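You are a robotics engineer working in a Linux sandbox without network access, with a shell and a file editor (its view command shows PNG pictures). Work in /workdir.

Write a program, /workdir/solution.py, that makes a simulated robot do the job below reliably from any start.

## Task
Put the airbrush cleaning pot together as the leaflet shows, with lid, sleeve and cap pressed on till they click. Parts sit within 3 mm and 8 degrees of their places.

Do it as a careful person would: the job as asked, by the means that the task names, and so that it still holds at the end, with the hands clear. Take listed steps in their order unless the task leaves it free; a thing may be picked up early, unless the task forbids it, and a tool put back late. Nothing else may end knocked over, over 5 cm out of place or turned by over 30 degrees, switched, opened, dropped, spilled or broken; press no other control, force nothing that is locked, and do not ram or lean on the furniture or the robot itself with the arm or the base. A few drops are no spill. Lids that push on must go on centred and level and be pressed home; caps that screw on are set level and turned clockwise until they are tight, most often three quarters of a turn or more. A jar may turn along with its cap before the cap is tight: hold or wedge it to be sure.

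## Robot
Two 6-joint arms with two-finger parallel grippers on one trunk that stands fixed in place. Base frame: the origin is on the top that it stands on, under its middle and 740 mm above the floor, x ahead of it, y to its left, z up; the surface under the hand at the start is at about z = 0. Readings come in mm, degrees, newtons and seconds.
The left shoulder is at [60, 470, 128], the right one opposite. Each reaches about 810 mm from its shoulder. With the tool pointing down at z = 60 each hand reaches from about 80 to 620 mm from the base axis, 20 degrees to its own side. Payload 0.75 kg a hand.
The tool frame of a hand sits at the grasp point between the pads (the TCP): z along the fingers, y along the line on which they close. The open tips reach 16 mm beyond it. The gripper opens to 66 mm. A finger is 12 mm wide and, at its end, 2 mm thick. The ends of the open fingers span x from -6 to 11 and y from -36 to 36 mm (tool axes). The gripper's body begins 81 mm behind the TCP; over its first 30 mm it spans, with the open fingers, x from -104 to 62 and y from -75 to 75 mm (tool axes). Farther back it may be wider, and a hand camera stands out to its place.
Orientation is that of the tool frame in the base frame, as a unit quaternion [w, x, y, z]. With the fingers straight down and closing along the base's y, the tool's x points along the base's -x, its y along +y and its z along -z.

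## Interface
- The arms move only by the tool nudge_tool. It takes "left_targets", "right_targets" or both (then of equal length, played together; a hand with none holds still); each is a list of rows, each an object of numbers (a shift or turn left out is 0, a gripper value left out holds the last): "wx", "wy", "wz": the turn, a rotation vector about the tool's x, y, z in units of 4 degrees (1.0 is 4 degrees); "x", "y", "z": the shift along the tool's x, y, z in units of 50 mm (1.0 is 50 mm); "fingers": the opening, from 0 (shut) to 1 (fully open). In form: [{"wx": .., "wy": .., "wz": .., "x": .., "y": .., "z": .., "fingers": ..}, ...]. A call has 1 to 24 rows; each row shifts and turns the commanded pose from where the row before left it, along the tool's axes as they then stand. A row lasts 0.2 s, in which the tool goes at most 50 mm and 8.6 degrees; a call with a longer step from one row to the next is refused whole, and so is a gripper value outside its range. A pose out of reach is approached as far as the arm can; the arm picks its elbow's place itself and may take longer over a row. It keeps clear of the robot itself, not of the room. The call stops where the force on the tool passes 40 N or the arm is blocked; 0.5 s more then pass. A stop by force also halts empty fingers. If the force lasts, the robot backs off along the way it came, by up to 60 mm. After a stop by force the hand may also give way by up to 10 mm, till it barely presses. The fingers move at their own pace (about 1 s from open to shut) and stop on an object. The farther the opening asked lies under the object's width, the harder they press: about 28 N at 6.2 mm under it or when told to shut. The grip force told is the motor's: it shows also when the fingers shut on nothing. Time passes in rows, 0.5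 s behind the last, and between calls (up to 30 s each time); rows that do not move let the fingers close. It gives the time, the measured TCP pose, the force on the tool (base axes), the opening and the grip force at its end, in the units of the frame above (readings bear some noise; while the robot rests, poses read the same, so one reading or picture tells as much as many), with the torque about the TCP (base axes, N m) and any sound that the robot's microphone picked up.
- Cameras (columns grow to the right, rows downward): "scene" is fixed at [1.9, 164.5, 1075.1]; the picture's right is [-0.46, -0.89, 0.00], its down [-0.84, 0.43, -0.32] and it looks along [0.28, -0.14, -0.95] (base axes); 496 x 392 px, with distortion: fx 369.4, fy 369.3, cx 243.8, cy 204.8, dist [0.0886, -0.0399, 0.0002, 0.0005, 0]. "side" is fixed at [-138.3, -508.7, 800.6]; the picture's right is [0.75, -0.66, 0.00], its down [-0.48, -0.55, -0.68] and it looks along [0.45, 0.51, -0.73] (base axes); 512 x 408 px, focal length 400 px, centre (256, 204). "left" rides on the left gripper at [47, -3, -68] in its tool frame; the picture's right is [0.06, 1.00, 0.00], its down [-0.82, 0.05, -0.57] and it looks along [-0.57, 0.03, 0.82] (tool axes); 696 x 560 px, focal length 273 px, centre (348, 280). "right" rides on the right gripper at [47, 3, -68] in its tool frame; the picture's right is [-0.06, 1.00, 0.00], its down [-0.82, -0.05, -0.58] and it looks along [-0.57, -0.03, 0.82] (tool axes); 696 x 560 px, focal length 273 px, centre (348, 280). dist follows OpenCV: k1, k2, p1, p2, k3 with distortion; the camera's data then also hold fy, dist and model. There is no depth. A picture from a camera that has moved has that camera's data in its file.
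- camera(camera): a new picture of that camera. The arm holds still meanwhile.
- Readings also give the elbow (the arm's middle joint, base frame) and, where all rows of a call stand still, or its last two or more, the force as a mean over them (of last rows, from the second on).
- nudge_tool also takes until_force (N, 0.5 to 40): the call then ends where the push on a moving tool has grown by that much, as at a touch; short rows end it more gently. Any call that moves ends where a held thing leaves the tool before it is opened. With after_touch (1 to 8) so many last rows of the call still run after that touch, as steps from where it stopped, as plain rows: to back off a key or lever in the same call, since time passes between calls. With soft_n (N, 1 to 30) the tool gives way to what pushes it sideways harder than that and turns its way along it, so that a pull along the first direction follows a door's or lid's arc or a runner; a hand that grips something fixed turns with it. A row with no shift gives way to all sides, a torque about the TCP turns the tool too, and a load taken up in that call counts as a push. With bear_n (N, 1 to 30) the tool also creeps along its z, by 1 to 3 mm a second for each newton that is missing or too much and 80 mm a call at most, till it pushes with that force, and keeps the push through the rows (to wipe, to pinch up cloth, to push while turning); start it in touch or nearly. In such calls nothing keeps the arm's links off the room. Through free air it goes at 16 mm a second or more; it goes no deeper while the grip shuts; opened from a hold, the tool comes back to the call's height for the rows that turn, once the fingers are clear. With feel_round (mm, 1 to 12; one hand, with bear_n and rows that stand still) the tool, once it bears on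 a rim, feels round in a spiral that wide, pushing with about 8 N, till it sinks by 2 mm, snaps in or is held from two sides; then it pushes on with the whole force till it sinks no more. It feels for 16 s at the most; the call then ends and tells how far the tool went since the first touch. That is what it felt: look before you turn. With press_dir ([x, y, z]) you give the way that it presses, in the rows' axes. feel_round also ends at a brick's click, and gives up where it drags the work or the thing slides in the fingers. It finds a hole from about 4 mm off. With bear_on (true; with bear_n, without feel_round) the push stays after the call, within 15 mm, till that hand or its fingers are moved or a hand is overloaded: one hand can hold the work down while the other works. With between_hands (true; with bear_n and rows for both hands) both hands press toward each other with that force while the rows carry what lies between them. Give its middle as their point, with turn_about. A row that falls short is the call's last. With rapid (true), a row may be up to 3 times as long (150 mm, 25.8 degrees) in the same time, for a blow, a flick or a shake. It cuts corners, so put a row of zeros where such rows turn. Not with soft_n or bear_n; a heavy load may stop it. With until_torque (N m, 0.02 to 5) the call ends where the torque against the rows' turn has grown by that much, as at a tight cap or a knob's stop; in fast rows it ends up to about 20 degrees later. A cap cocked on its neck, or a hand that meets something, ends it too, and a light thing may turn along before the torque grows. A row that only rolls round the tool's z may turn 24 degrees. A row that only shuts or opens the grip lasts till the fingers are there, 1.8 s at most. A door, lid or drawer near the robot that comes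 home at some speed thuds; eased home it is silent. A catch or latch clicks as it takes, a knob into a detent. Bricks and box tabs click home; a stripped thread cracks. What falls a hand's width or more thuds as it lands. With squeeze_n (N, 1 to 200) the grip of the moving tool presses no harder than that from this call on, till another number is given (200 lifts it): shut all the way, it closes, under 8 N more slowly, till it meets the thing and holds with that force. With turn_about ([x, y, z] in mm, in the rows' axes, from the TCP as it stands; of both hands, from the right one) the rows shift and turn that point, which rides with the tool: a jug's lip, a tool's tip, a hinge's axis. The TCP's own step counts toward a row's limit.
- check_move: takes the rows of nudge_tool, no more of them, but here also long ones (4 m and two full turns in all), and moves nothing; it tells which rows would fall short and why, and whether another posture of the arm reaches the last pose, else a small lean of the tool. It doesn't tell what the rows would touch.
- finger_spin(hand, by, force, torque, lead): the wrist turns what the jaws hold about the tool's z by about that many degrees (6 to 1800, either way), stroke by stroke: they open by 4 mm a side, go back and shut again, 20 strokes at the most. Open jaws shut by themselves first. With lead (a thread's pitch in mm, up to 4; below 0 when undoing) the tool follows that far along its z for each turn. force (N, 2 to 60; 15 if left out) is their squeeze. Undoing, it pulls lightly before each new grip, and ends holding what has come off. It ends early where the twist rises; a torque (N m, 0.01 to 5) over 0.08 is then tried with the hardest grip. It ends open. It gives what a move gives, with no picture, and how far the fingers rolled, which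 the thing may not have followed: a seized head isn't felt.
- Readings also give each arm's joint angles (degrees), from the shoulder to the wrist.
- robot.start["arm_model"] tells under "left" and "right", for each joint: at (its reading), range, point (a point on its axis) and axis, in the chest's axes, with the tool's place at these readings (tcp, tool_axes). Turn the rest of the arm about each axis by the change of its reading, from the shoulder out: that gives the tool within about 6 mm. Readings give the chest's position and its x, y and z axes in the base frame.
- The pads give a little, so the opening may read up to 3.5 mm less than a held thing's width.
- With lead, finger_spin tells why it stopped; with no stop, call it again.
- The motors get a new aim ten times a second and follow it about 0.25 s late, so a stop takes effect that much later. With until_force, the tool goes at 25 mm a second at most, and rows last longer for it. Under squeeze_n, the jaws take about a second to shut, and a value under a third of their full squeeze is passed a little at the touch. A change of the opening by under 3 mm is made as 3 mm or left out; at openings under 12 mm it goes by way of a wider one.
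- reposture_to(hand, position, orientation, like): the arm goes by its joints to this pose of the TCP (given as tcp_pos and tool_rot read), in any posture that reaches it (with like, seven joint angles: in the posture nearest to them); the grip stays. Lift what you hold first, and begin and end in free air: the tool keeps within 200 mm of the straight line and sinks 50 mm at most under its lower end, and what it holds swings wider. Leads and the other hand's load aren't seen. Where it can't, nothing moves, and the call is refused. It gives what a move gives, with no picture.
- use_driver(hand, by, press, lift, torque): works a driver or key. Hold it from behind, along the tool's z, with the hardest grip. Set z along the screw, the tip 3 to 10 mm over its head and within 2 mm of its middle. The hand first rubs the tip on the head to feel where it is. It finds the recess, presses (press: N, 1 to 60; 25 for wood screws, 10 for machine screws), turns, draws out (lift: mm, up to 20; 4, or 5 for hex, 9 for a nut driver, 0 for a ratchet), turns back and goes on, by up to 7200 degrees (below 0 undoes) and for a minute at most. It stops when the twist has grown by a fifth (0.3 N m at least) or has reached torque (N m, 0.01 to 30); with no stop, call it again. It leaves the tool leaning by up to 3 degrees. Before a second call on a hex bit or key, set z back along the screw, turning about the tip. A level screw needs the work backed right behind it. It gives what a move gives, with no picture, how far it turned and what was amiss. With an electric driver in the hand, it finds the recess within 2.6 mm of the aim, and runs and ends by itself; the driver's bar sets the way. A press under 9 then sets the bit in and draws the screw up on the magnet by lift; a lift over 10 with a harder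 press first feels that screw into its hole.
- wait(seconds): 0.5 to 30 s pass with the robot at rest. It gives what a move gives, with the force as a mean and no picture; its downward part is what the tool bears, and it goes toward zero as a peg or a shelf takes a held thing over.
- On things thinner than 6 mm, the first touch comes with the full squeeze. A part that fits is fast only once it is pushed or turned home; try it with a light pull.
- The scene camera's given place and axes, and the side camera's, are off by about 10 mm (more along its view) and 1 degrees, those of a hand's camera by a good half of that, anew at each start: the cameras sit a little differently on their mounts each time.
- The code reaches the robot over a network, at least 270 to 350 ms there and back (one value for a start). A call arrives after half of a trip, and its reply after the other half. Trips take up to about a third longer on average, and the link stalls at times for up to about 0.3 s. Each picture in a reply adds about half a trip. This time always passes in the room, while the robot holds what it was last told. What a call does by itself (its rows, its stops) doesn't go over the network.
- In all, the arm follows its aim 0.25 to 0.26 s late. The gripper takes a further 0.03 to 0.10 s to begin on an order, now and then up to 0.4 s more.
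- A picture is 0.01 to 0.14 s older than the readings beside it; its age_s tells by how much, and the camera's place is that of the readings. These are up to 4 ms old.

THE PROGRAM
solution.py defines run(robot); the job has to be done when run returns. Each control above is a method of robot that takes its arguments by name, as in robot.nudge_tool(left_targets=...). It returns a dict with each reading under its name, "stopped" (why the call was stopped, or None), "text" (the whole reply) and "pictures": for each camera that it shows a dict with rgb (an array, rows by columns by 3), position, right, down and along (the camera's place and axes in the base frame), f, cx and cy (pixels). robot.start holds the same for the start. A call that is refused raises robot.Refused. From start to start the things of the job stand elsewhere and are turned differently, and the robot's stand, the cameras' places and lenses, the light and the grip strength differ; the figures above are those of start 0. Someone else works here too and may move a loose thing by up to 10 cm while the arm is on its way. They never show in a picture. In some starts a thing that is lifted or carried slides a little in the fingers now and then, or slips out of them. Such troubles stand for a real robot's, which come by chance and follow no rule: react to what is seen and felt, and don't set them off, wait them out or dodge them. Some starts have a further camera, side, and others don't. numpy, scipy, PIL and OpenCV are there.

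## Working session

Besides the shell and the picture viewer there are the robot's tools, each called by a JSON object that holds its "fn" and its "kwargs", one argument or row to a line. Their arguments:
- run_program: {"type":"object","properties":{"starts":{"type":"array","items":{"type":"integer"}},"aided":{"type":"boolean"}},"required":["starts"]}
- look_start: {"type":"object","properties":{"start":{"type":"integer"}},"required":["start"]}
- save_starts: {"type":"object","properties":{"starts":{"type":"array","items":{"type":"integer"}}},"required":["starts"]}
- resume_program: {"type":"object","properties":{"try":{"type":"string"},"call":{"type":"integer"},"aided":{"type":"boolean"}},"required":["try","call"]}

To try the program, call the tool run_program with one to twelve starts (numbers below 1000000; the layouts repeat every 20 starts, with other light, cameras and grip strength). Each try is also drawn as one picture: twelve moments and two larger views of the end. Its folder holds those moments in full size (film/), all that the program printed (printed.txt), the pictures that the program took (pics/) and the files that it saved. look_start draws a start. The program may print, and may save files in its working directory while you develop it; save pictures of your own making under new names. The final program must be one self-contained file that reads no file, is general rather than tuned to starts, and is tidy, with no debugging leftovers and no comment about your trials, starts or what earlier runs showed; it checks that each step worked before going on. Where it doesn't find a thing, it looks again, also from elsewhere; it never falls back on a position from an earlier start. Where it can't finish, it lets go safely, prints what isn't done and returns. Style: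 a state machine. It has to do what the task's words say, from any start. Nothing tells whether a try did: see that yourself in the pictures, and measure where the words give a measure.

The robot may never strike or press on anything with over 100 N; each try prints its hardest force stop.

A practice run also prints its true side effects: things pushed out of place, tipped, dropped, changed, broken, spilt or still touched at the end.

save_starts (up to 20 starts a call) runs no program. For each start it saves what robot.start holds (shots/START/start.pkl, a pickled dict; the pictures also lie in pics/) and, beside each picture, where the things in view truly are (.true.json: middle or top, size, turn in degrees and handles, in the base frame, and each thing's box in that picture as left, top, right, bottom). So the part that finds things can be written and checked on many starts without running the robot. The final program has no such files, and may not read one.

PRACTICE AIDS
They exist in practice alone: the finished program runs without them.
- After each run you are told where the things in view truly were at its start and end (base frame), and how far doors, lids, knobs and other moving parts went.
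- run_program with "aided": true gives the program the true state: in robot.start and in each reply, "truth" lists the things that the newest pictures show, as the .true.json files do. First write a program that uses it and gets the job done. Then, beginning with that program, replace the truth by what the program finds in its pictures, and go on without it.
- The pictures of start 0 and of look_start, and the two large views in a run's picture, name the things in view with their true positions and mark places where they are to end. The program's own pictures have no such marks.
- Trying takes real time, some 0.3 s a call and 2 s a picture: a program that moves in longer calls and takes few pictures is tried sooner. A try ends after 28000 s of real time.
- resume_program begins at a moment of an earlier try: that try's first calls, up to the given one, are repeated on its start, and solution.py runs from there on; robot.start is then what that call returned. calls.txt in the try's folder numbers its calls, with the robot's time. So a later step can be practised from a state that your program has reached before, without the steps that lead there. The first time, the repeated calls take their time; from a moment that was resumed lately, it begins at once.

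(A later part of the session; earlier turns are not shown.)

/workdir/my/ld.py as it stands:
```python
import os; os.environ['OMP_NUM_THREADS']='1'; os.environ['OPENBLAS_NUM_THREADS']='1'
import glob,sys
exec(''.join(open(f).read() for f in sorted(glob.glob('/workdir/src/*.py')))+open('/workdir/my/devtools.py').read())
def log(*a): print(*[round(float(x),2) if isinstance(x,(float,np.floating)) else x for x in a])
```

```bash
cd /workdir; cat my/ed.py my/lv.py
```

```text
H='src/h_planning.py'; J='src/i_job.py'; A='src/e_arm.py'; G='src/g_finding.py'; F='src/f_parts.py'; C='src/c_camera.py'; D='src/d_calibration.py'
def sub(f,a,b):
    s=open(f).read(); assert s.count(a)==1,(f,s.count(a),a); open(f,'w').write(s.replace(a,b))
def span(f,a,b,new):
    s=open(f).read(); assert s.count(a)==1,(f,a); i=s.index(a); j=s.index(b,i+1) if b else len(s); open(f,'w').write(s[:i]+new+s[j:])
exec(open('/workdir/my/ld.py').read())
def loadrun(d):
    L=pickle.load(open(d+'/log.pkl','rb')); st=L['start']; rigs={}
    for r in L['rigs']:
        g=Rig(st,r['side']); g.finger_mount=r['finger_mount']; g.values=r['values']; rigs[r['side']]=g
    V=[]
    for n,side,rgb,told,jit,op in L['views']:
        p=dict(st['pictures'][side]); p.update(rgb=rgb,position=told[:3,3],right=told[:3,0],down=told[:3,1],along=told[:3,2])
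        v=View(p,rigs[side],op); v.jitter=jit; v.name=n; V.append(v)
    return L,rigs,V
def tile(ims,w):
    h=max(i.shape[0] for i in ims); ww=max(i.shape[1] for i in ims)
    ims=[np.pad(i,((0,h-i.shape[0]),(0,ww-i.shape[1]),(0,0))) for i in ims]
    ims+= [np.zeros_like(ims[0])]*((-len(ims))%w)
    return np.vstack([np.hstack(ims[i:i+w]) for i in range(0,len(ims),w)])
def save(n,im): cv2.imwrite('/workdir/pics/'+n+'.png',np.ascontiguousarray(im[...,::-1]))
def rect(v,F,half,z=0,sc=8,gam=.55,grid=10):
    n=int(2*half*sc); g=(np.arange(n)+.5)/sc-half
    P=np.stack([*np.meshgrid(g,-g),np.full((n,n),z)],-1)
    im=sample(v.rgb,v.pixels(apply(F,P.reshape(-1,3))).reshape(n,n,2))
    im=(255*np.clip(im/255.,0,1)**gam).astype(np.uint8)
    for a in np.arange(-(half//grid)*grid,half,grid):
        for b in np.arange(-(half//grid)*grid,half,grid):
            cv2.drawMarker(im,(int((a+half)*sc),int((half-b)*sc)),(0,255,0) if a or b else (255,0,0),cv2.MARKER_CROSS,5)
    return im
def crop(v,c,half,n=420,gam=.8):
    cam=v.camera; d=unit(c-cam[:3,3]); x=unit(np.cross(d,EZ)); y=np.cross(x,d)
    return rect(v,pose(c,np.c_[x,y,-d]),half,0,n/2/half,gam,1000)
NAMES={'glass jar':JAR,'pot lid':LID,'rubber inlet sleeve':SLEEVE,'forked rest':REST,'felt filter':FELT,'filter cap':CAP}
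def log(*a): print(*a)
def overlay(v,part,place,others=(),n=330,held=False):
    if held: place=v.tool@place
    pts=seen_outline(part,place,v,others)[0]; px=v.pixels(apply(place,pts)); al=v.pixels(apply(place,part.skin))
    lo=np.maximum(al.min(0),0)-14; sc=n/(np.minimum(al.max(0),[696,560])+14-lo).max(); A=np.c_[np.eye(2)*sc,-lo*sc]
    im=cv2.warpAffine((255*np.clip(v.rgb/255,0,1)**.6).astype(np.uint8),A,(n,n),flags=cv2.INTER_CUBIC)
    for p in (px-lo)*sc: cv2.circle(im,tuple(np.round(p).astype(int)),1,(0,255,0),-1)
    return im[::-1,::-1]
```

```bash
cd /workdir; cat src/h_planning.py; cat src/f_parts.py
```

```text
# ---------------------------------------------------------------------------- planning

def hand_points(rig, opening):
    """Points on the hand in tool axes, and the room that each one needs round it."""
    cuts = finger_cuts(opening)
    fingers = np.concatenate([np.linspace(cuts[:, index], cuts[:, index + 1], count, endpoint=False)
                              for index, count in enumerate((7, 2, 2, 2))])
    fingers = np.concatenate([fingers, (fingers[..., :2, :] + fingers[..., 2:, :]) / 2], -2).reshape(-1, 3)
    camera = rig.mount()[:3, 3]
    boxes = [((-30, 20, 4), (-76, 76, 11), (-100, -74, 2)),
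             ((-112, -30, 5), (-25, 25, 4), (-138, -92, 2)),
             ((camera[0] - 9, camera[0] + 9, 2), (camera[1] - 9, camera[1] + 9, 2), (camera[2] - 16, camera[2] + 2, 2)),
             ((20, 62, 3), (-12, 12, 2), (-111, -84, 2)),
             ((-35, 35, 2), (-30, 30, 2), (-225, -115, 5))]
    points = np.vstack([fingers] + [list(itertools.product(*(np.linspace(*span) for span in box))) for box in boxes])
    return points, 1.2 + 0.055 * (FINGERTIPS[2] - points[:, 2])


def leeway(chain, joints):
    """How far postures are from a joint's end, from a stretched elbow and from a straight wrist."""
    return np.minimum(joints - chain.low, chain.high - joints).min(-1), joints[..., 2] - chain.crook, joints[..., 4]


def strain(chain, joints):
    """How awkward postures are."""
    margin, bend, wrist = leeway(chain, joints)
    cost = (np.maximum(60 - bend, 0) / 18) ** 2 + (np.maximum(36 - wrist, 0) / 11) ** 2
    cost += (np.maximum(25 - margin, 0) / 12) ** 2 + (joints[..., 3] / 90) ** 2 + (joints[..., 5] / 200) ** 2
    return np.where((margin > 6) & (bend > 22) & (wrist > 14) & (np.abs(joints[..., 3]) < 135), cost, np.inf)


class Room:
    """All that the arms have to keep clear of."""

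    MARGIN, HALF_WIDTH = 18.0, 600.0
    PEG, PEG_PLACE = Round([(6, 0), (6, 11)]), np.array([-69, -130, 0])

    def __init__(self, board, arms):
        self.board, self.arms, self.places = board, arms, {}

    def other(self, arm):
        return self.arms[1 - self.arms.index(arm)]

    def others(self, *without):
        """The opaque parts, with their poses."""
        return [(part, place) for part, place in self.places.items() if part not in without + (JAR,)]

    def move_pot(self, lid, joined):
        """Gives the lid a new pose, and takes along what is joined to it."""
        change = lid @ inverse(self.places[LID])
        for part in {JAR, *joined}:
            self.places[part] = change @ self.places[part]
        self.places[LID] = lid

    def distance(self, points, arm, without=()):
        """About how far points are from the top, the walls, the leaflet, the trunk, the parts and the other arm."""
        distance = np.min([points[:, 2] - BOARD_Z * (self.board.beyond(points) < 10),
                           self.PEG.distance(apply(inverse(self.board.frame), points) - self.PEG_PLACE),
                           self.board.before_leaflet(points), self.HALF_WIDTH - np.abs(points[:, 1]),
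                           np.hypot(points[:, 0], points[:, 1]) - 55], 0)
        for part, place in self.places.items():
            if part not in without:
                near = np.abs(points - apply(place, part.middle)).max(1) < part.radius + part.height / 2 + 40
                distance[near] = np.minimum(distance[near], part.distance(apply(inverse(place), points[near])))
        other = self.other(arm)
        if other in without:
            return distance
        elbow, wrist, tool = other.chain.links(other.joints)
        balls = [(apply(tool, EZ * -15), 55), (apply(tool, np.array([-15, 0, -100])), 115)]
        for centre, radius in balls + [(centre, 65) for centre in np.linspace(wrist, elbow, 4)]:
            distance = np.minimum(distance, size(points - centre) - radius)
        return distance

    def clearance(self, arm, joints, opening, without=(), load=None):
        """The room to spare in each of these postures; load is a part with its pose in the hand."""
        points, room = hand_points(arm.rig, opening)
        if load:
            carried = apply(load[1], load[0].skin[::3])
            points, room = np.vstack([points, carried]), np.r_[room, np.full(len(carried), 6.0)]
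        elbow, wrist, _ = arm.chain.links(joints, arm.rig.values[:13])
        points = np.concatenate([apply(arm.rig.tool(joints), points), np.linspace(wrist, elbow, 6, axis=1),
                                 arm.chain.corner(joints)[:, None]], 1)
        distance = self.distance(points.reshape(-1, 3), arm, without).reshape(points.shape[:2])
        return (distance - np.r_[room, np.full(6, 50), 25]).min(1)

    def costs(self, arm, tools, opening, without=()):
        """How ill each pose suits the arm; infinite if it is out of reach or touches something."""
        joints = arm.rig.joints(tools)
        costs = strain(arm.chain, joints)
        corners = apply(tools, hand_points(arm.rig, opening)[0][::9])
        costs[corners[..., 2].min(-1) < 1] = np.inf
        for offset in (inverse(tool) @ tools for tool in arm.shunned):
            costs += 3 * (size(offset[:, :3, 3]) < 60) * (size(turn_of(offset[:, :3, :3])) < 25)
        open_ = np.isfinite(costs)
        if open_.any():
            spare = self.clearance(arm, joints[open_], opening, without)
            costs[open_] += np.where(spare > 0, 1.5 / (1 + spare), np.inf)
        return costs

    def route(self, arm, target, load=None):
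        """Joint readings that lead to a pose: straight, or up, across in a bow, and down; None if no way is free."""
        rig, start = arm.rig, arm.tool
        best, best_spare = None, -np.inf
        bows = [np.zeros(3), 50 * EX, 70 * arm.way * EY, 50 * EZ, 100 * EX, -50 * EX, 100 * EZ]
        for bow, rise in itertools.product(bows, (-np.inf, -40, 0, 25, 50, 80, 120)):
            level = max(start[2, 3], target[2, 3]) + rise
            up, down = (self.upward(rig, end, level) for end in (start, target))
            across = self.level_way(rig, up[-1], down[-1], bow)
            rising, crossing, sinking = (self.clearance(arm, leg, arm.opening, load=load) for leg in (up, across, down))
            wanted = np.full(len(across), self.MARGIN)
            for end, spare in ((start, rising[0]), (target, sinking[0])):
                away = np.array([np.dot(gap(tool, end), (1, 2)) for tool in rig.tool(across)])
                wanted = np.minimum(wanted, min(spare, self.MARGIN) + 0.15 * away)
            ease = self.ease(rig, across)
            spare = min((crossing - wanted).min(), 2 * (ease.min() - min(ease[0], ease[-1], 0)),
                        *(leg.min() - min(leg[0], 2) for leg in (rising, sinking)))
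            if spare > best_spare:
                best, best_spare = [*up[4::4], *across[::4], *down[::-4]], spare
            if spare > -1:
                break
        if best_spare < -12:
            arm.shunned.append(target)
            return None
        steps = zip(best, [arm.joints] + best)
        return [joints for joints, before in steps if np.abs(joints - before).max() > 0.01] or best[-1:]

    @staticmethod
    def ease(rig, joints):
        """Above zero for postures that the arm can pass through."""
        return np.min(np.transpose(leeway(rig.chain, joints)) - (4, 14, 8), -1)

    def upward(self, rig, tool, level):
        """Nine postures that lift the tool to a level, or as far toward it as the arm goes."""
        for rise in np.linspace(max(level - tool[2, 3], 0), 0, 7):
            joints = rig.joints(shifted(tool, np.linspace(0, EZ * rise, 9)))
            if self.ease(rig, joints).min() > 0:
                break
        return joints

    @staticmethod
    def level_way(rig, first, last, bow):
        """Postures from one to another, by the joints, but with this bow in place of the sag that they give."""
        tools = rig.tool(np.linspace(first, last, 9))
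        length = sum(max(np.array(gap(*pair)) / (33, 6.4)) for pair in zip(tools, tools[1:])) + size(bow) / 33
        shares = np.linspace(0, 1, 4 * int(length + 1) + 1)[:, None]
        joints = first + shares * (last - first)
        tools = rig.tool(joints)
        sag = np.maximum(np.linspace(tools[0, 2, 3], tools[-1, 2, 3], len(joints)) - tools[:, 2, 3], 0)
        joints[:, :3] = rig.joints(shifted(tools, sag[:, None] * EZ + np.sin(np.pi * shares) * bow))[:, :3]
        return joints

    def viewpoint(self, arms, point, distance, lean=0.0, unlike=(), through=()):
        """An arm and a pose from which its camera shows a point well, from another side than the given views."""
        azimuths, leans = np.meshgrid(np.arange(0, 360, 15), np.arange(-30, 60, 10))
        aimed = pose(point, hand_axes(azimuths.ravel(), leans.ravel()))
        options = []
        for arm, farther in itertools.product(arms, (0, 40, 90, 150)):
            tools = aimed @ pose((-8, 0, 68 - distance - farther))
            eyes = (tools @ arm.rig.mount())[:, :3, 3]
            costs = self.costs(arm, tools, OPEN + 24) + ((leans.ravel() - lean) / 20) ** 2 + farther / 30
            costs += np.abs(arm.rig.joints(tools) - arm.joints).max(1) / 150
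            for view in unlike:
                apart = angle_between(eyes - point, view.camera[:3, 3] - point)
                costs += 5 * np.cos(np.radians(apart)) ** 2 + 6 * np.exp(-(apart / 20) ** 2)
            lines = np.linspace(point, eyes, 25, axis=1)[:, 4:]
            other = self.other(arm)
            for part, place in [*self.places.items(), (Hand(other.opening), other.tool)]:
                costs += 6 * (part.distance(apply(inverse(place), lines)).min(1) < 4) * (part not in through)
            options.append((costs.min(), arm, tools[costs.argmin()]))
        cost, arm, tool = min(options, key=lambda option: option[0])
        if np.isinf(cost):
            raise Trouble("no arm can look there")
        return arm, tool

    def free_spots(self, part):
        """Up to three places on the board, well apart, with the most room round them for a part."""
        spots = apply(self.board.frame, level_grid((0, 0), self.board.HALF - part.radius - 25, 15, 0).reshape(-1, 3))
        taken = [(apply(self.board.frame, self.PEG_PLACE), 6)]
        taken += [(apply(place, other.middle), max(other.radius, other.height / 2))
                  for other, place in self.places.items() if other is not part]
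        room = np.min([size((spots - middle)[:, :2]) - radius for middle, radius in taken], 0).clip(0, 110)
        worth = np.where(room > part.radius + 25, room - size(spots[:, :2] - (290, 0)) / 6, -np.inf)
        chosen = []
        while len(chosen) < 3 and np.isfinite(worth.max()):
            chosen.append(spots[worth.argmax()])
            worth[size(spots - chosen[-1]) < 130] = -np.inf
        return chosen

    def press_pose(self, part, top, opening):
        """An arm, a pose in which it presses on a point of a part, and the point of its tool that does so."""
        azimuths = heading(self.places[part][:3, 0]) + np.arange(0, 360, 180 if part is REST else 10)
        azimuths, leans = (grid.ravel() for grid in np.meshgrid(azimuths, (0, 8, -8, 15, -15, 22, -22, 30)))
        tips = FINGERTIPS + 4 * np.sign(leans)[:, None] * EX
        tools = pose(top, hand_axes(azimuths, leans)) @ pose(-tips)
        options = []
        for arm in self.arms:
            costs = self.costs(arm, tools, opening, (part, JAR, LID, *self.arms))
            costs += self.costs(arm, shifted(tools, EZ * 35), OPEN, self.arms)
            costs += (leans / 10) ** 2 + np.abs(arm.rig.joints(tools) - arm.joints).max(1) / 100
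            options.append((costs.min(), arm, tools[costs.argmin()], tips[costs.argmin()]))
        cost, *choice = min(options, key=lambda option: option[0])
        if np.isinf(cost):
            raise Trouble(f"no arm can press on the {part.name}")
        return choice


@dataclass
class Handling:
    """How a part is held, and how it goes into its seat."""

    base: Part          # what it is fitted to
    seat: tuple         # where it comes to sit, in the base's axes
    entry: float        # how far above that it meets the seat's rim
    clear: float        # from how far above that on it is free of everything
    grip: float         # the height on its axis at which the fingers take it
    width: float        # its width there
    opening: float      # the fingers' opening on the way to it and from it
    squeeze: float      # the force of the grip, N
    coax: float         # the most force with which it is pushed over the rim, N
    stops: tuple        # the tilts at which it may be laid down on the way
    press: tuple        # the height at which it is pressed home, and the fingers' opening for that
    soft: bool = False  # whether the grip flattens it
    clicks: bool = False
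    swing: float = 24   # how far it may swing round between the fingers
    least_depth: float = -1.5  # how far past its axis the fingertips have to reach, or they squeeze it out

    def grasp(self, azimuth, lean, depth):
        """The tool's pose in the part's axes, with the fingertips that far past the axis."""
        return pose(EZ * self.grip, hand_axes(azimuth, lean)) @ pose(np.multiply.outer(depth, EZ) - FINGERTIPS)


STEPS = {
    LID: Handling(JAR, seat=(0, 0, 80), entry=10, clear=10, grip=20.2, width=30.8, opening=44,
                  squeeze=28, coax=10, stops=(0,), press=(LID_TOP, 0), clicks=True),
    SLEEVE: Handling(LID, seat=(HOLE_X, 0, LID_TOP - 9), entry=9, clear=9, grip=18, width=18.8, opening=32,
                     squeeze=16, coax=14, stops=(90,), press=(27, 12), soft=True, clicks=True),
    REST: Handling(LID, seat=(SOCKET_X, 0, LID_TOP), entry=14, clear=14, grip=26, width=11.4, opening=28,
                   squeeze=28, coax=18, stops=(90,), press=(71.5, 19)),
    FELT: Handling(LID, seat=(0, 0, LID_TOP), entry=11, clear=11, grip=18, width=24.2, opening=34,
                   squeeze=10, coax=10, stops=(0, 90), press=(20, 8), soft=True, swing=0, least_depth=2.5),
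    CAP: Handling(LID, seat=(0, 0, LID_TOP), entry=11, clear=20, grip=14, width=38.7, opening=51,
                  squeeze=24, coax=18, stops=(0, 90), press=(24, 0), clicks=True),
}


class Plan:
    """The arm that takes a part from one pose to another, with its grasp and the tool's pose at the goal."""

    LEANS = np.array([0, 10, 20, 28, 35, 42, 48, 54, 60, 66, -12, -25, -50, -58, 78, 90, 105, 120, 135, 150])
    DEPTHS = np.array([5, 2.5, 0.5, -1.5])

    def __init__(self, room, part, place, goals, extra=0.0):
        """Goals are poses of the part that would all do, each at its extra cost.

        A round part's axes are spun so that the fingers close along its y.
        """
        self.room, self.part, self.origin, self.aside = room, part, place, False
        step, self.cost = STEPS[part], np.inf
        azimuths = np.arange(0, 360, 180 if part is REST else 10)
        for arm, lean, origin in itertools.product(room.arms, self.LEANS, place @ part.ends):
            for depth in self.DEPTHS[self.DEPTHS >= step.least_depth]:
                grasps = step.grasp(azimuths, lean, depth)
                picks = origin @ grasps
                costs = (picks[:, 2, 1] / 0.12) ** 2 + (lean / 28) ** 2 + (5 - depth) / 3
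                costs += (lean < 0) * (12 if part is REST else 2)
                costs[(picks[:, 2, 2] > -0.6) | (costs > self.cost)] = np.inf
                useful = np.flatnonzero(np.isfinite(costs))
                if not len(useful):
                    break
                costs = costs[useful] + room.costs(arm, picks[useful], step.opening, room.arms)
                before = self.cost
                for grasp, cost in self.choices(part, grasps[useful], costs):
                    total = cost + extra + self.arrival(arm, goals @ grasp)
                    if total.min() < self.cost:
                        self.cost, self.arm, self.grasp = total.min(), arm, grasp
                        self.origin, self.goal = origin, goals[total.argmin()]
                if self.cost < before:
                    break
        if np.isfinite(self.cost) and not part.symmetry:
            spin = pose(axes=about(2, heading(self.grasp[:3, 1]) - 90))
            self.origin, self.goal, self.grasp = self.origin @ spin, self.goal @ spin, inverse(spin) @ self.grasp

    def arrival(self, arm, tools):
        """How ill each pose suits the arm for lowering the part to it, and for letting go there.

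        With the felt, the fingers count as shut: they come too close together to straddle the rest's fork.
        """
        step, without = STEPS[self.part], (self.part, *self.room.arms)
        held = 0 if self.part is FELT else step.width - 0.5
        stages = ((10, held), (0, held), (0, step.opening))
        return np.max([self.room.costs(arm, shifted(tools, EZ * rise), opening, without)
                       for rise, opening in stages], 0)

    @staticmethod
    def choices(part, grasps, costs):
        """The grasps worth trying at the goal: for a round part one is as good there as another."""
        order = np.argsort(costs)[:12 if part.symmetry else 1]
        return [(grasps[index], costs[index]) for index in order if np.isfinite(costs[index])]

    def turn_back(self):
        """Gives the goal up for a free place on the board or, failing that, for the place that the part came from."""
        room, part, step = self.room, self.part, STEPS[self.part]
        self.arm.shunned.append(self.goal @ self.grasp)
        choices = itertools.product(room.free_spots(part), range(0, 360, 30), step.stops, (0, 180))
        stops = [part.lying(spot, yaw, tilt) @ pose(axes=about(2, spin)) for spot, yaw, tilt, spin in choices]
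        costs = room.costs(self.arm, np.array(stops + [self.origin]) @ self.grasp, step.opening, room.arms)
        costs[-1] = 30
        self.goal, self.aside = (stops + [self.origin])[costs.argmin()], True


def make_plan(room, part, seats):
    """A plan that takes the part to its seat or, if no grasp does, to a place on the board from which one does."""
    origin = room.places[part]
    plan = Plan(room, part, origin, seats)
    if plan.cost < 16:
        return plan
    stops, onward = [], []
    for spot, tilt in itertools.product(room.free_spots(part), STEPS[part].stops):
        for yaw in range(0, 360, 30) if tilt or part.symmetry else [0]:
            room.places[part] = stop = part.lying(spot, yaw, tilt)
            cost = Plan(room, part, stop, seats).cost
            if np.isfinite(cost):
                spins = [0] if part.symmetry else np.arange(0, 360, 10)
                stops += list(stop @ pose(axes=about(2, spins)))
                onward += [cost + 4] * len(spins)
    room.places[part] = origin
    if stops:
        relay = Plan(room, part, origin, np.array(stops), np.array(onward))
        relay.aside = True
        plan = relay if relay.cost < plan.cost + 4 else plan
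    return plan


# ---------------------------------------------------------------------------- the parts' shapes

class Round:
    """A turned solid, or a hole, from its (radius, height) profile.  Sharp rings show even against the part itself."""

    def __init__(self, profile, x=0.0, hollow=False, sharp=()):
        self.radii, self.heights = np.array(profile, float).T
        self.centre, self.hollow = x * EX, hollow
        rings = []
        for index, (radius, height) in enumerate(profile):
            axes = about(2, np.linspace(0, 360, int(16 + 1.8 * radius), endpoint=False))
            rings.append(np.c_[self.centre + axes[..., 0] * radius + EZ * height, axes[..., 1],
                               np.full(len(axes), index in sharp)])
        self.rings = np.vstack(rings)

    def distance(self, points):
        height = points[..., 2]
        beside = np.hypot(points[..., 0] - self.centre[0], points[..., 1]) - np.interp(height, self.heights, self.radii)
        return np.maximum(beside, np.maximum(self.heights[0] - height, height - self.heights[-1]))

    def edges(self, eye):
        """Rows of point (3), tangent (3) and sharpness: the rings, and the flanks as the eye sees them."""
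        if self.hollow:
            return self.rings
        heights = np.linspace(self.heights[0], self.heights[-1], 4 + int(np.ptp(self.heights) / 3))[1:-1]
        radii = np.interp(heights, self.heights, self.radii)
        spread = np.degrees(np.arccos(np.minimum(radii / (size((eye - self.centre)[:2]) + 1e-6), 1)))
        flanks = [np.c_[self.centre + about(2, heading(eye - self.centre) + way * spread)[..., 0] * radii[:, None]
                        + EZ * heights[:, None], np.tile([0, 0, 1, 0], (len(heights), 1))] for way in (-1, 1)]
        return np.vstack([self.rings] + flanks)


class Block:
    """A box, or a square hole.  If sharp, its top edges show even against the part itself."""

    def __init__(self, half, low, high, x=0.0, y=0.0, hollow=False, sharp=False):
        self.centre, self.half = np.array([x, y, (low + high) / 2]), np.array([*half, (high - low) / 2])
        self.hollow = hollow
        lines = []
        for axis, first, second in itertools.product(range(3), (-1, 1), (-1, 1)):
            for share in np.linspace(-1, 1, 4 + int(self.half[axis] / 1.4))[1:-1]:
                corner = np.roll([share, first, second], axis)
                lines.append(np.r_[self.centre + corner * self.half, np.eye(3)[axis], sharp and corner[2] == 1])
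        self.lines = np.array(lines)

    def distance(self, points):
        beyond = np.abs(points - self.centre) - self.half
        return np.maximum(np.maximum(beyond[..., 0], beyond[..., 1]), beyond[..., 2])

    def edges(self, eye):
        return self.lines


class Part:
    """A part's shape in its own axes: the origin under its middle and z up, as it sits in the finished pot."""

    ALONG_RAY = np.r_[0.6, 1.2, np.arange(2, 60, 1.7)][:, None]

    def __init__(self, name, pieces, tilts, tones, symmetry=0, reversible=False):
        """It can lie at the tilts about its y axis; tones bound its colour; symmetry is its period, 0 if round.

        A reversible part is the same with either end up.
        """
        self.name, self.pieces, self.tilts, self.symmetry = name, pieces, tilts, symmetry
        self.tones = np.array(tones, np.float32).T
        self.skin = np.vstack([piece.edges(EX * 500)[:, :3] for piece in pieces if not piece.hollow])
        self.height, self.radius = self.skin[:, 2].max(), size(self.skin[:, :2]).max()
        self.middle = EZ * self.height / 2
        self.ends = [np.eye(4)] + reversible * [pose(EZ * self.height, about(0, 180))]

    def distance(self, points):
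        """About how far points lie outside the part; below zero within it."""
        distance = np.inf
        for piece in self.pieces:
            own = piece.distance(points)
            distance = np.maximum(distance, -own) if piece.hollow else np.minimum(distance, own)
        return distance

    def likeness(self, view):
        """How well each pixel's colour suits the part, from 0 to 1."""
        low, high = self.tones
        within = np.minimum(view.tones - low, high - view.tones) / (0.05, 0.1, 0.15)
        return np.clip(within + 0.5, 0, 1).prod(2, np.float32)

    def lying(self, place, yaw, tilt):
        """Its pose when it rests on a level top with its middle over this place."""
        tipped = about(1, tilt)
        rise = -((self.skin - self.middle) @ tipped[2]).min()
        return pose(place + EZ * rise, about(2, yaw) @ tipped) @ pose(-self.middle)

    def turned_like(self, place, other):
        """Of the poses that look like this one, the one that is turned most nearly like the other."""
        place = max((place @ end for end in self.ends), key=lambda frame: frame[:3, 2] @ other[:3, 2])
        spin = heading((inverse(place) @ other)[:3, 0])
        return place @ pose(axes=about(2, self.symmetry * np.round(spin / self.symmetry) if self.symmetry else spin))

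    def outline(self, eye):
        """Points and tangents of the edges that show from the eye."""
        edges = np.vstack([piece.edges(eye) for piece in self.pieces])
        rays = unit(eye - edges[:, :3])[:, None]
        hidden = self.distance(edges[:, None, :3] + self.ALONG_RAY * rays).min(1) < -0.08
        backed = self.distance(edges[:, None, :3] - self.ALONG_RAY * rays).min(1) < -0.02
        edges = edges[~hidden & ((edges[:, 6] > 0) | ~backed)]
        return edges[:, :3], edges[:, 3:6]


class Squashed(Part):
    """A soft part as the fingers flatten it, to a share of its width along its y axis."""

    def __init__(self, part, share):
        vars(self).update(vars(part))
        self.whole, self.scale = part, np.array([1, share, 1])

    def distance(self, points):
        return self.whole.distance(points / self.scale)

    def outline(self, eye):
        return [values * self.scale for values in self.whole.outline(eye / self.scale)]


class Assembly(Part):
    """A part as one shape with the parts that sit in it; the members' poses are given in its axes."""

    def __init__(self, part, members):
        vars(self).update(vars(part))
        self.members = members

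    def distance(self, points):
        return np.min([part.distance(apply(inverse(place), points)) for part, place in self.members], 0)

    def outline(self, eye):
        outlines = [np.hstack([apply(place, points), tangents @ place[:3, :3].T]) for part, place in self.members
                    for points, tangents in [part.outline(apply(inverse(place), eye))]]
        edges = np.vstack(outlines)
        rays = edges[:, None, :3] + self.ALONG_RAY * unit(eye - edges[:, :3])[:, None]
        edges = edges[self.distance(rays).min(1) > -0.08]
        return edges[:, :3], edges[:, 3:]


class Hand:
    """A gripper's shape, for what it hides from the other arm's camera."""

    BODY = [Block((26, 76), -100, -74, -5), Block((42, 25), -138, -92, -71), Block((36, 32), -260, -100),
            Block((12, 12), -111, -58, 50)]

    def __init__(self, opening):
        self.opening = opening

    def distance(self, points):
        fingers = np.maximum(finger_distance(points, self.opening), -100 - points[..., 2])
        return np.min([fingers] + [block.distance(points) for block in self.BODY], 0)


LID_TOP, COLLAR_TOP, SOCKET_TOP, SOCKET_X, HOLE_X = 14.0, 25.0, 28.0, -32.0, 31.5
JAR = Part("jar", [Round([(44, 0), (44, 90)])], (0,), [(-0.17, -0.045), (0.0, 0.27), (-0.45, 0.15)])
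LID = Part("lid", [Round([(48.4, 0), (48.4, 12.5), (46.9, LID_TOP)]),
                   Round([(15.4, LID_TOP - 1), (15.4, 23.8), (14.2, COLLAR_TOP)]),
                   Block((7.5, 7.5), LID_TOP - 1, SOCKET_TOP, SOCKET_X, sharp=True),
                   Round([(12.7, LID_TOP), (12.7, COLLAR_TOP)], hollow=True, sharp=[1]),
                   Block((4.7, 4.7), LID_TOP, SOCKET_TOP, SOCKET_X, hollow=True, sharp=True),
                   Round([(6.9, 10), (6.9, LID_TOP)], HOLE_X, hollow=True, sharp=[1])],
           (0,), [(-0.3, 0.0), (0.15, 0.55), (-9, -0.45)], 360)
SLEEVE = Part("sleeve", [Round([(5.4, 0), (6.65, 1.5), (6.65, 9.5)]),
                         Round([(9.4, 9), (9.4, 26.2), (8.6, 27)], sharp=[0])],
              (0, 90, 180), [(0.5, 9), (-9, 9), (-9, 0)])
REST = Part("rest", [Block((4.35, 4.4), 0, 15), Block((5.7, 5.75), 14.2, 53), Block((5.75, 12.55), 52, 56.3),
                     Block((5.7, 2.1), 55, 71.5, y=10.45), Block((5.7, 2.1), 55, 71.5, y=-10.45)],
            (90,), [(-0.36, -0.13), (0.2, 0.6), (-1.2, 0.2)], 180)
FELT = Part("felt", [Round([(11.3, 0), (12.1, 0.8), (12.1, 19.2), (11.3, 20)])],
            (0, 90), [(-0.28, -0.06), (0.1, 0.42), (0.0, 9)], reversible=True)
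CAP = Part("cap", [Round([(19.35, 0), (19.35, 22.5), (17.9, 24)])], (0, 90), [(-9, -0.33), (0.5, 9), (-9, 9)])
```

```bash
cd /workdir; sed -n 1,330p src/i_job.py
```

```text
# ---------------------------------------------------------------------------- looking and reaching

# Places over the board's middle (x, y toward the arm's side, z), azimuth, lean and roll of the first pictures.
SURVEY = np.array([(0, 230, 200, 40, -10, 0), (-20, 190, 145, -20, -22, 8), (40, 130, 150, 55, 15, -10),
                   (-40, 70, 150, -35, 10, 0), (20, 10, 190, 0, 25, 12), (-10, -20, 160, 35, 40, 0),
                   (30, 110, 200, 10, -6, -10)])
# Places, in the board's axes, that are looked at in turn for a thing that is missing.
SWEEP = [(0, 0), (0, 220), (0, -220), (-170, 130), (-170, -130), (40, 420), (40, -420), (130, 120), (130, -120)]
ON_JAR = (3, 3, 1.0, 0.6, 0.6, 3)
SHIFTED = (2, 2, 1.0, 0.1, 0.1, 0.2)
IN_SEAT = (0.7, 0.7, 4, 3, 3, 3)


class Worker:
    """Knows where the things are and what is in the hand, and keeps that up to date."""

    def __init__(self, robot):
        self.link = Link(robot)
        self.arms = [Arm(self.link, side) for side in SIDES]
        self.room = self.part = self.plan = self.held = None
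        self.done, self.lost, self.fallen, self.placed, self.landings = [], {}, set(), False, 0

    @property
    def pot(self):
        """The part by which the pot is known."""
        return LID if self.done or self.placed else JAR

    def lid(self):
        """The shape by which the lid on the jar is known, and the parts that may hide it."""
        places = self.room.places
        if REST not in self.done:
            return LID, self.room.others(LID)
        members = [(part, inverse(places[LID]) @ places[part]) for part in self.done]
        return Assembly(LID, members), self.room.others(*self.done)

    @staticmethod
    def on_jar(place):
        return place[2, 3] > JAR.height * 2 / 3

    def free_arms(self):
        return [arm for arm in self.arms if self.held is None or arm is not self.plan.arm]

    def move(self, arm, target):
        """Takes a hand, with what it holds, to a pose by a free way."""
        load = None if arm in self.free_arms() else (self.part, self.held)
        path = self.room.route(arm, target, load)
        if not path:
            raise Trouble(f"the {arm.side} arm has no free way")
        arm.follow(path, 0.7 if load else 1.0, pause=2)

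    def park(self, *arms):
        """Draws hands back to their own sides, high over the bench."""
        for arm in arms:
            target = pose((260, 410 * arm.way, 260), hand_axes(-20 * arm.way))
            if gap(arm.tool, target)[0] < 30:
                continue
            if self.room:
                self.move(arm, target)
            else:
                arm.line(shifted(arm.tool, EZ * max(0, 260 - arm.tool[2, 3])))
                arm.follow([arm.rig.joints(target)])

    def look_round(self, arm, middle, rise):
        """Takes pictures of the board from many postures, and finds from them how the camera sits on the hand."""
        readings, pictures = [], []
        for x, y, z, azimuth, lean, roll in SURVEY:
            place = np.array([middle[0] + x, middle[1] + arm.way * y, z + rise])
            axes = hand_axes(heading(place - arm.chain.shoulder) + arm.way * azimuth, lean) @ about(0, arm.way * roll)
            arm.follow([arm.rig.joints(pose(place, axes))], pause=2)
            readings.append(read_pose(self.link.reply, arm.side))
            pictures.append(self.link.picture(arm.side))
        self.park(arm)
        arm.rig.fit_readings(readings, pictures)
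        views = [View(picture, arm.rig) for picture in pictures]
        arm.rig.gains *= balance(views)
        if not arm.rig.fit_fingers(views):
            raise Trouble(f"the {arm.side} camera does not show its fingers")
        return views

    def watch(self, point, distance, **wishes):
        """Brings a free hand's camera to bear on a point, and returns that arm."""
        for _ in range(5):
            arm, tool = self.room.viewpoint(self.free_arms(), point, distance, **wishes)
            if arm.opening < OPEN - 4:
                arm.fingers(OPEN)
            if path := self.room.route(arm, tool):
                log("watch", describe(arm, tool), size((tool @ arm.rig.mount())[:3, 3] - point))  # DEV
                arm.follow(path, pause=2)
                return arm
        raise Trouble("no camera can be brought there")

    def lose(self, part, place=None):
        """Notes that a thing has to be looked for.  The pot still counts as standing in the way."""
        self.lost[part] = apply(self.room.places[part] if place is None else place, part.middle)
        if part is not self.pot:
            self.room.places.pop(part, None)

    def note(self, part, place):
        """Notes where a thing is."""
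        self.lost.pop(part, None)
        if part is LID and part is self.pot:
            self.room.move_pot(place, self.done)
        else:
            self.room.places[part] = place

    def search(self, part, views, near, reach):
        """The best sighting of a thing within reach of a point.  One that has fallen may lie askew, and on the pot."""
        room, rise = self.room, STEPS[LID].seat[2]
        if part is LID and part is self.pot:
            return search(self.lid()[0], views, room.board, near, reach, rise=rise)
        fallen = part in self.fallen
        rises = (0, rise + LID_TOP * (part is not LID)) if fallen else (0,)
        return max(search(part, views, room.board, near, reach, room.others(part), rise, fallen) for rise in rises)

    def accept(self, part, seen):
        """Notes where a thing is, if the sighting shows it."""
        if seen.worth:
            self.note(part, seen.place)
        if seen.worth > 0.7 and not seen.askew:
            self.fallen.discard(part)
        return seen.worth > 0

    def spot(self, part, view):
        """Sharpens a loose thing's pose from a close view.  If it is gone, it counts as lost."""
        before = self.room.places[part]
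        seen = sighting(part, before, [view], ANY_WAY if part in self.fallen else STANDING, self.room.others(part), 8)
        if seen.worth < 0.85:
            seen.worth *= 1.05
            seen = max(seen, self.search(part, [view], before[:3, 3], 130))
        if seen.worth:
            seen.place = part.turned_like(seen.place, before)
        if seen.worth: show("spot", part, seen.place, [view], self.room.others(part), seen.worth, *gap(seen.place, before))  # DEV
        if not self.accept(part, seen):
            self.lose(part)

    def spot_jar(self):
        """Sharpens the jar's pose from above, where its whole rim shows."""
        self.spot(JAR, self.watch(apply(self.room.places[JAR], EZ * 70), 170, lean=10, through=(JAR,)).look())

    def locate(self, part):
        """Looks for a lost thing: twice where it was last, then all over the bench."""
        self.park(*self.arms)
        last, views = self.room.board.under(self.lost[part]), []
        for point in [last, last] + [apply(self.room.board.frame, np.r_[place, 0]) for place in SWEEP]:
            try:
                views.append(self.watch(point + EZ * 20, 250, unlike=views[-1:], through=(JAR,)).look())
            except Trouble:
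                continue
            if len(views) > 1 and self.accept(part, self.search(part, views[-3:], point, 200)) and part is JAR:
                self.spot_jar()
            if part not in self.lost:
                return
        raise Trouble(f"the {part.name} was not found", weight=4)

    def shape(self):
        """The held part's shape in the grip."""
        step = STEPS[self.part]
        return Squashed(self.part, min(1, (self.plan.arm.opening + 0.7) / step.width)) if step.soft else self.part

    def gripping(self):
        width = STEPS[self.part].width
        return 0.55 * width < self.plan.arm.opening < width + 3.5

    def note_slip(self):
        """The part has left the hand.  Over its seat it may have fallen in, elsewhere it has to be looked for."""
        place, goal = self.plan.arm.tool @ self.held, self.goal()
        self.held, self.placed = None, not self.plan.aside and size((place - goal)[:2, 3]) < 12
        if self.placed:
            self.room.places[self.part] = goal
        else:
            self.fallen.add(self.part)
            self.lose(self.part, place)

    def check_hold(self, views):
        """Updates the held part's pose in the hand; the first view is that hand's own."""
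        if not self.gripping():
            raise Trouble(f"the {self.part.name} is not in the hand")
        shape, tool, others = self.shape(), views[0].tool, self.room.others()
        spread = (1.5, 0.3, 1.5, 0.3, 4, 0.3) if self.part is REST else (1.5, 0.3, 1.5, 1, 4, 3)
        fits = [fit(shape, self.held, views, spread, others, tool, 5)]
        if fits[0][1] < 0.8:
            swing = STEPS[self.part].swing
            pivots = pose(FINGERTIPS, about(1, np.arange(-swing, swing + 1, 3))) @ pose(-FINGERTIPS)
            shifts = level_grid((0, 0), 9, 1.0, 0).reshape(-1, 3)[:, [0, 2, 1]] @ tool[:3, :3].T
            for place in Matcher(shape, views, others).best(tool @ pivots @ self.held, shifts, 3, 2):
                fits.append(fit(shape, inverse(tool) @ place, views, spread, others, tool, 4))
        held, share = max(fits, key=lambda found: found[1])
        for view in views: show("held", shape, tool @ held, [view], others, [round(f[1], 2) for f in fits], deviation(self.grasp0 @ held), self.plan.arm.opening, self.link.reply[self.plan.arm.side + "_grip_force"])  # DEV
        if share < 0.4:
            raise Trouble(f"the {self.part.name} does not show as it was gripped")
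        self.held = held

    def check_pot(self, views, extra=()):
        """Updates the pose of the lid, once it is on the jar, and of all that is joined to it."""
        before, (lid, others) = self.room.places[LID], self.lid()
        others += extra
        fits = [fit(lid, before, views, ON_JAR, others, reach=10)]
        if fits[0][1] < 0.8:
            turned = before @ pose(axes=about(2, np.arange(-20, 21, 4)))
            for place in Matcher(lid, views, others).best(turned, level_grid((0, 0), 15, 1.5, 0).reshape(-1, 3), 2):
                fits.append(fit(lid, place, views, ON_JAR, others))
        place, share = max(fits, key=lambda found: found[1])
        show("lid", lid, place, views, others, [round(f[1], 2) for f in fits], deviation(inverse(before) @ place))  # DEV
        if share < 0.55:
            self.lose(LID)
            raise Trouble("the pot is not where it was")
        self.note(LID, place)

    def measure(self):
        """Looks with both hands at the held part and its seat.  The lid, which both see, ties the views together."""
        arm, room = self.plan.arm, self.room
        arm.relax()
        views = own, side = arm.look(), room.other(arm).look()
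        side.screens = [(Hand(arm.opening), own.tool)]
        if self.part is LID:
            self.check_hold([own])
            lid, others = own.tool @ self.held, room.others()
        else:
            load = (self.shape(), own.tool @ self.held)
            self.check_pot(views, [load])
            others = room.others(LID) + [load]
            lid = fit(LID, room.places[LID], [own], SHIFTED, others, reach=5)[0]
            self.note(LID, lid)
        seen, share = fit(LID, lid, [side], (4, 4, 3, 0.6, 0.6, 0.6), others, reach=10)
        show("side", LID, seen, [side], others, share, deviation(inverse(lid) @ seen))  # DEV
        if share > 0.55:
            side.correct(lid @ inverse(seen))
        if self.part is not LID:
            self.check_hold(views if share > 0.55 else [own])
            return
        self.check_jar(side, others + [(LID, lid)])

    def check_jar(self, view, others):
        """Sees that the jar stands under the lid.  A view from the side tells only its shift to the left or right."""
        before = self.room.places[JAR]
        place, share = fit(JAR, before, [view], (4, 4, 1.5, 0.4, 0.4, 1), others)
        shift = (place - before)[:3, 3]
        across = unit(np.cross(EZ, view.camera[:3, 3] - before[:3, 3]))
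        show("jar", JAR, place, [view], others, share, deviation(inverse(before) @ place), shift @ across)  # DEV
        if share < 0.45 or size(shift) > 9 or abs(shift @ across) > 4:
            self.lose(JAR)
            raise Trouble("the jar is not where it was")
        if self.landings and abs(shift @ across) > 0.8:
            self.note(JAR, shifted(before, (shift @ across) * across))

    def seats(self):
        """The poses in which the part would be in its place.  The lid is turned as the leaflet shows it."""
        step = STEPS[self.part]
        base = self.room.places[step.base]
        if self.part is LID:
            return pose(base[:3, 3] + step.seat, self.room.board.frame[:3, :3] @ about(2, np.array([-90.0])))
        return base @ pose(step.seat, about(2, np.arange(0, 360, self.part.symmetry or 10.0)))

    def seat(self, part, like):
        """The part's pose in its place, turned as nearly as may be like the given one."""
        step = STEPS[part]
        base = self.room.places[step.base]
        spin = heading(like[:3, 0]) - heading(base[:3, 0])
        return base @ pose(step.seat, about(2, 180 * np.round(spin / 180) if part is REST else spin))

    def goal(self):
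        """The pose that the held part is to come to."""
        plan = self.plan
        if plan.aside:
            return plan.goal
        return self.seat(self.part, plan.goal if self.part is LID else plan.goal @ plan.grasp @ self.held)

    def tool_at(self, height, offset=(0, 0)):
        """The tool's pose that holds the part so high over its goal."""
        return shifted(self.goal(), np.r_[offset, height]) @ inverse(self.held)

    def height(self):
        """How high the held part is over its goal."""
        return (self.plan.arm.tool @ self.held)[2, 3] - self.goal()[2, 3]

    def floor(self):
        """How high over its seat the held part has to be let go, for the fingers to open above the rim."""
        if self.part is not FELT:
            return 0.0
        tips = apply(inverse(self.held), finger_cuts(self.plan.arm.opening)[:, 0].reshape(-1, 3))
        return np.clip(STEPS[FELT].entry + 3 - tips[:, 2].min(), 0, 5)

    def cocked(self):
        """Whether the held part is the lid, and has caught on one side of the jar's rim and tipped in the fingers."""
        if self.part is not LID:
            return False
        self.check_hold([self.plan.arm.look()])
        return angle_between((self.plan.arm.tool @ self.held)[:3, 2], EZ) > 3

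    def sitting(self, part, view):
        """A part's pose in the axes of its seat, as a view shows it; None if it is not in the seat at all."""
        room = self.room
        if part is not LID:
            self.check_pot([view])
            room.places[part] = self.seat(part, room.places[part])
        seat, others = self.seat(part, room.places[part]), room.others(part)
        spread = (3, 3, 3, 4, 4, 5) if part is LID else IN_SEAT
        fits = [fit(part, shifted(seat, EZ * rise), [view], spread, others, reach=6) for rise in (0, 4, 8)]
        place, share = max(fits, key=lambda found: found[1])
        miss = inverse(seat) @ place
        show("sits", part, place, [view], others, [round(f[1], 2) for f in fits], deviation(miss))  # DEV
        if share < 0.55 or angle_between(miss[:3, 2], EZ) > 7 or miss[2, 3] > STEPS[part].entry - 2:
            return None
        if part is LID:
            room.places[LID] = seat
            room.move_pot(seat @ pose(miss[:3, 3] * (1, 1, 0), about(2, heading(miss[:3, 0]))), self.done)
        return miss

    def examine(self, part):
        """Looks at a part in its seat, from up to three sides if need be, and tells how it sits."""
        views = []
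        for _ in range(3):
            top = apply(self.room.places[part], EZ * part.height * 0.8)
            views.append(self.watch(top, 150, lean=25, unlike=views, through=(part,)).look())
            miss = self.sitting(part, views[-1])
            if miss is not None:
                return miss
        return None


# ---------------------------------------------------------------------------- the job

class Job(Worker):
    """The state machine: each state is a method that returns the next one."""

    PATIENCE, MOST_PICKS, MOST_PRESSES = 14, 7, 6
    # How far over its seat a picture may put a part that is home.
    MOST_PROUD = 3.5
    # The forces with which a part is pressed, one after the other, until it clicks.
    PRESSES = [12, 18, 22, 26, 29, 32, 35, 38, 41, 44]
```

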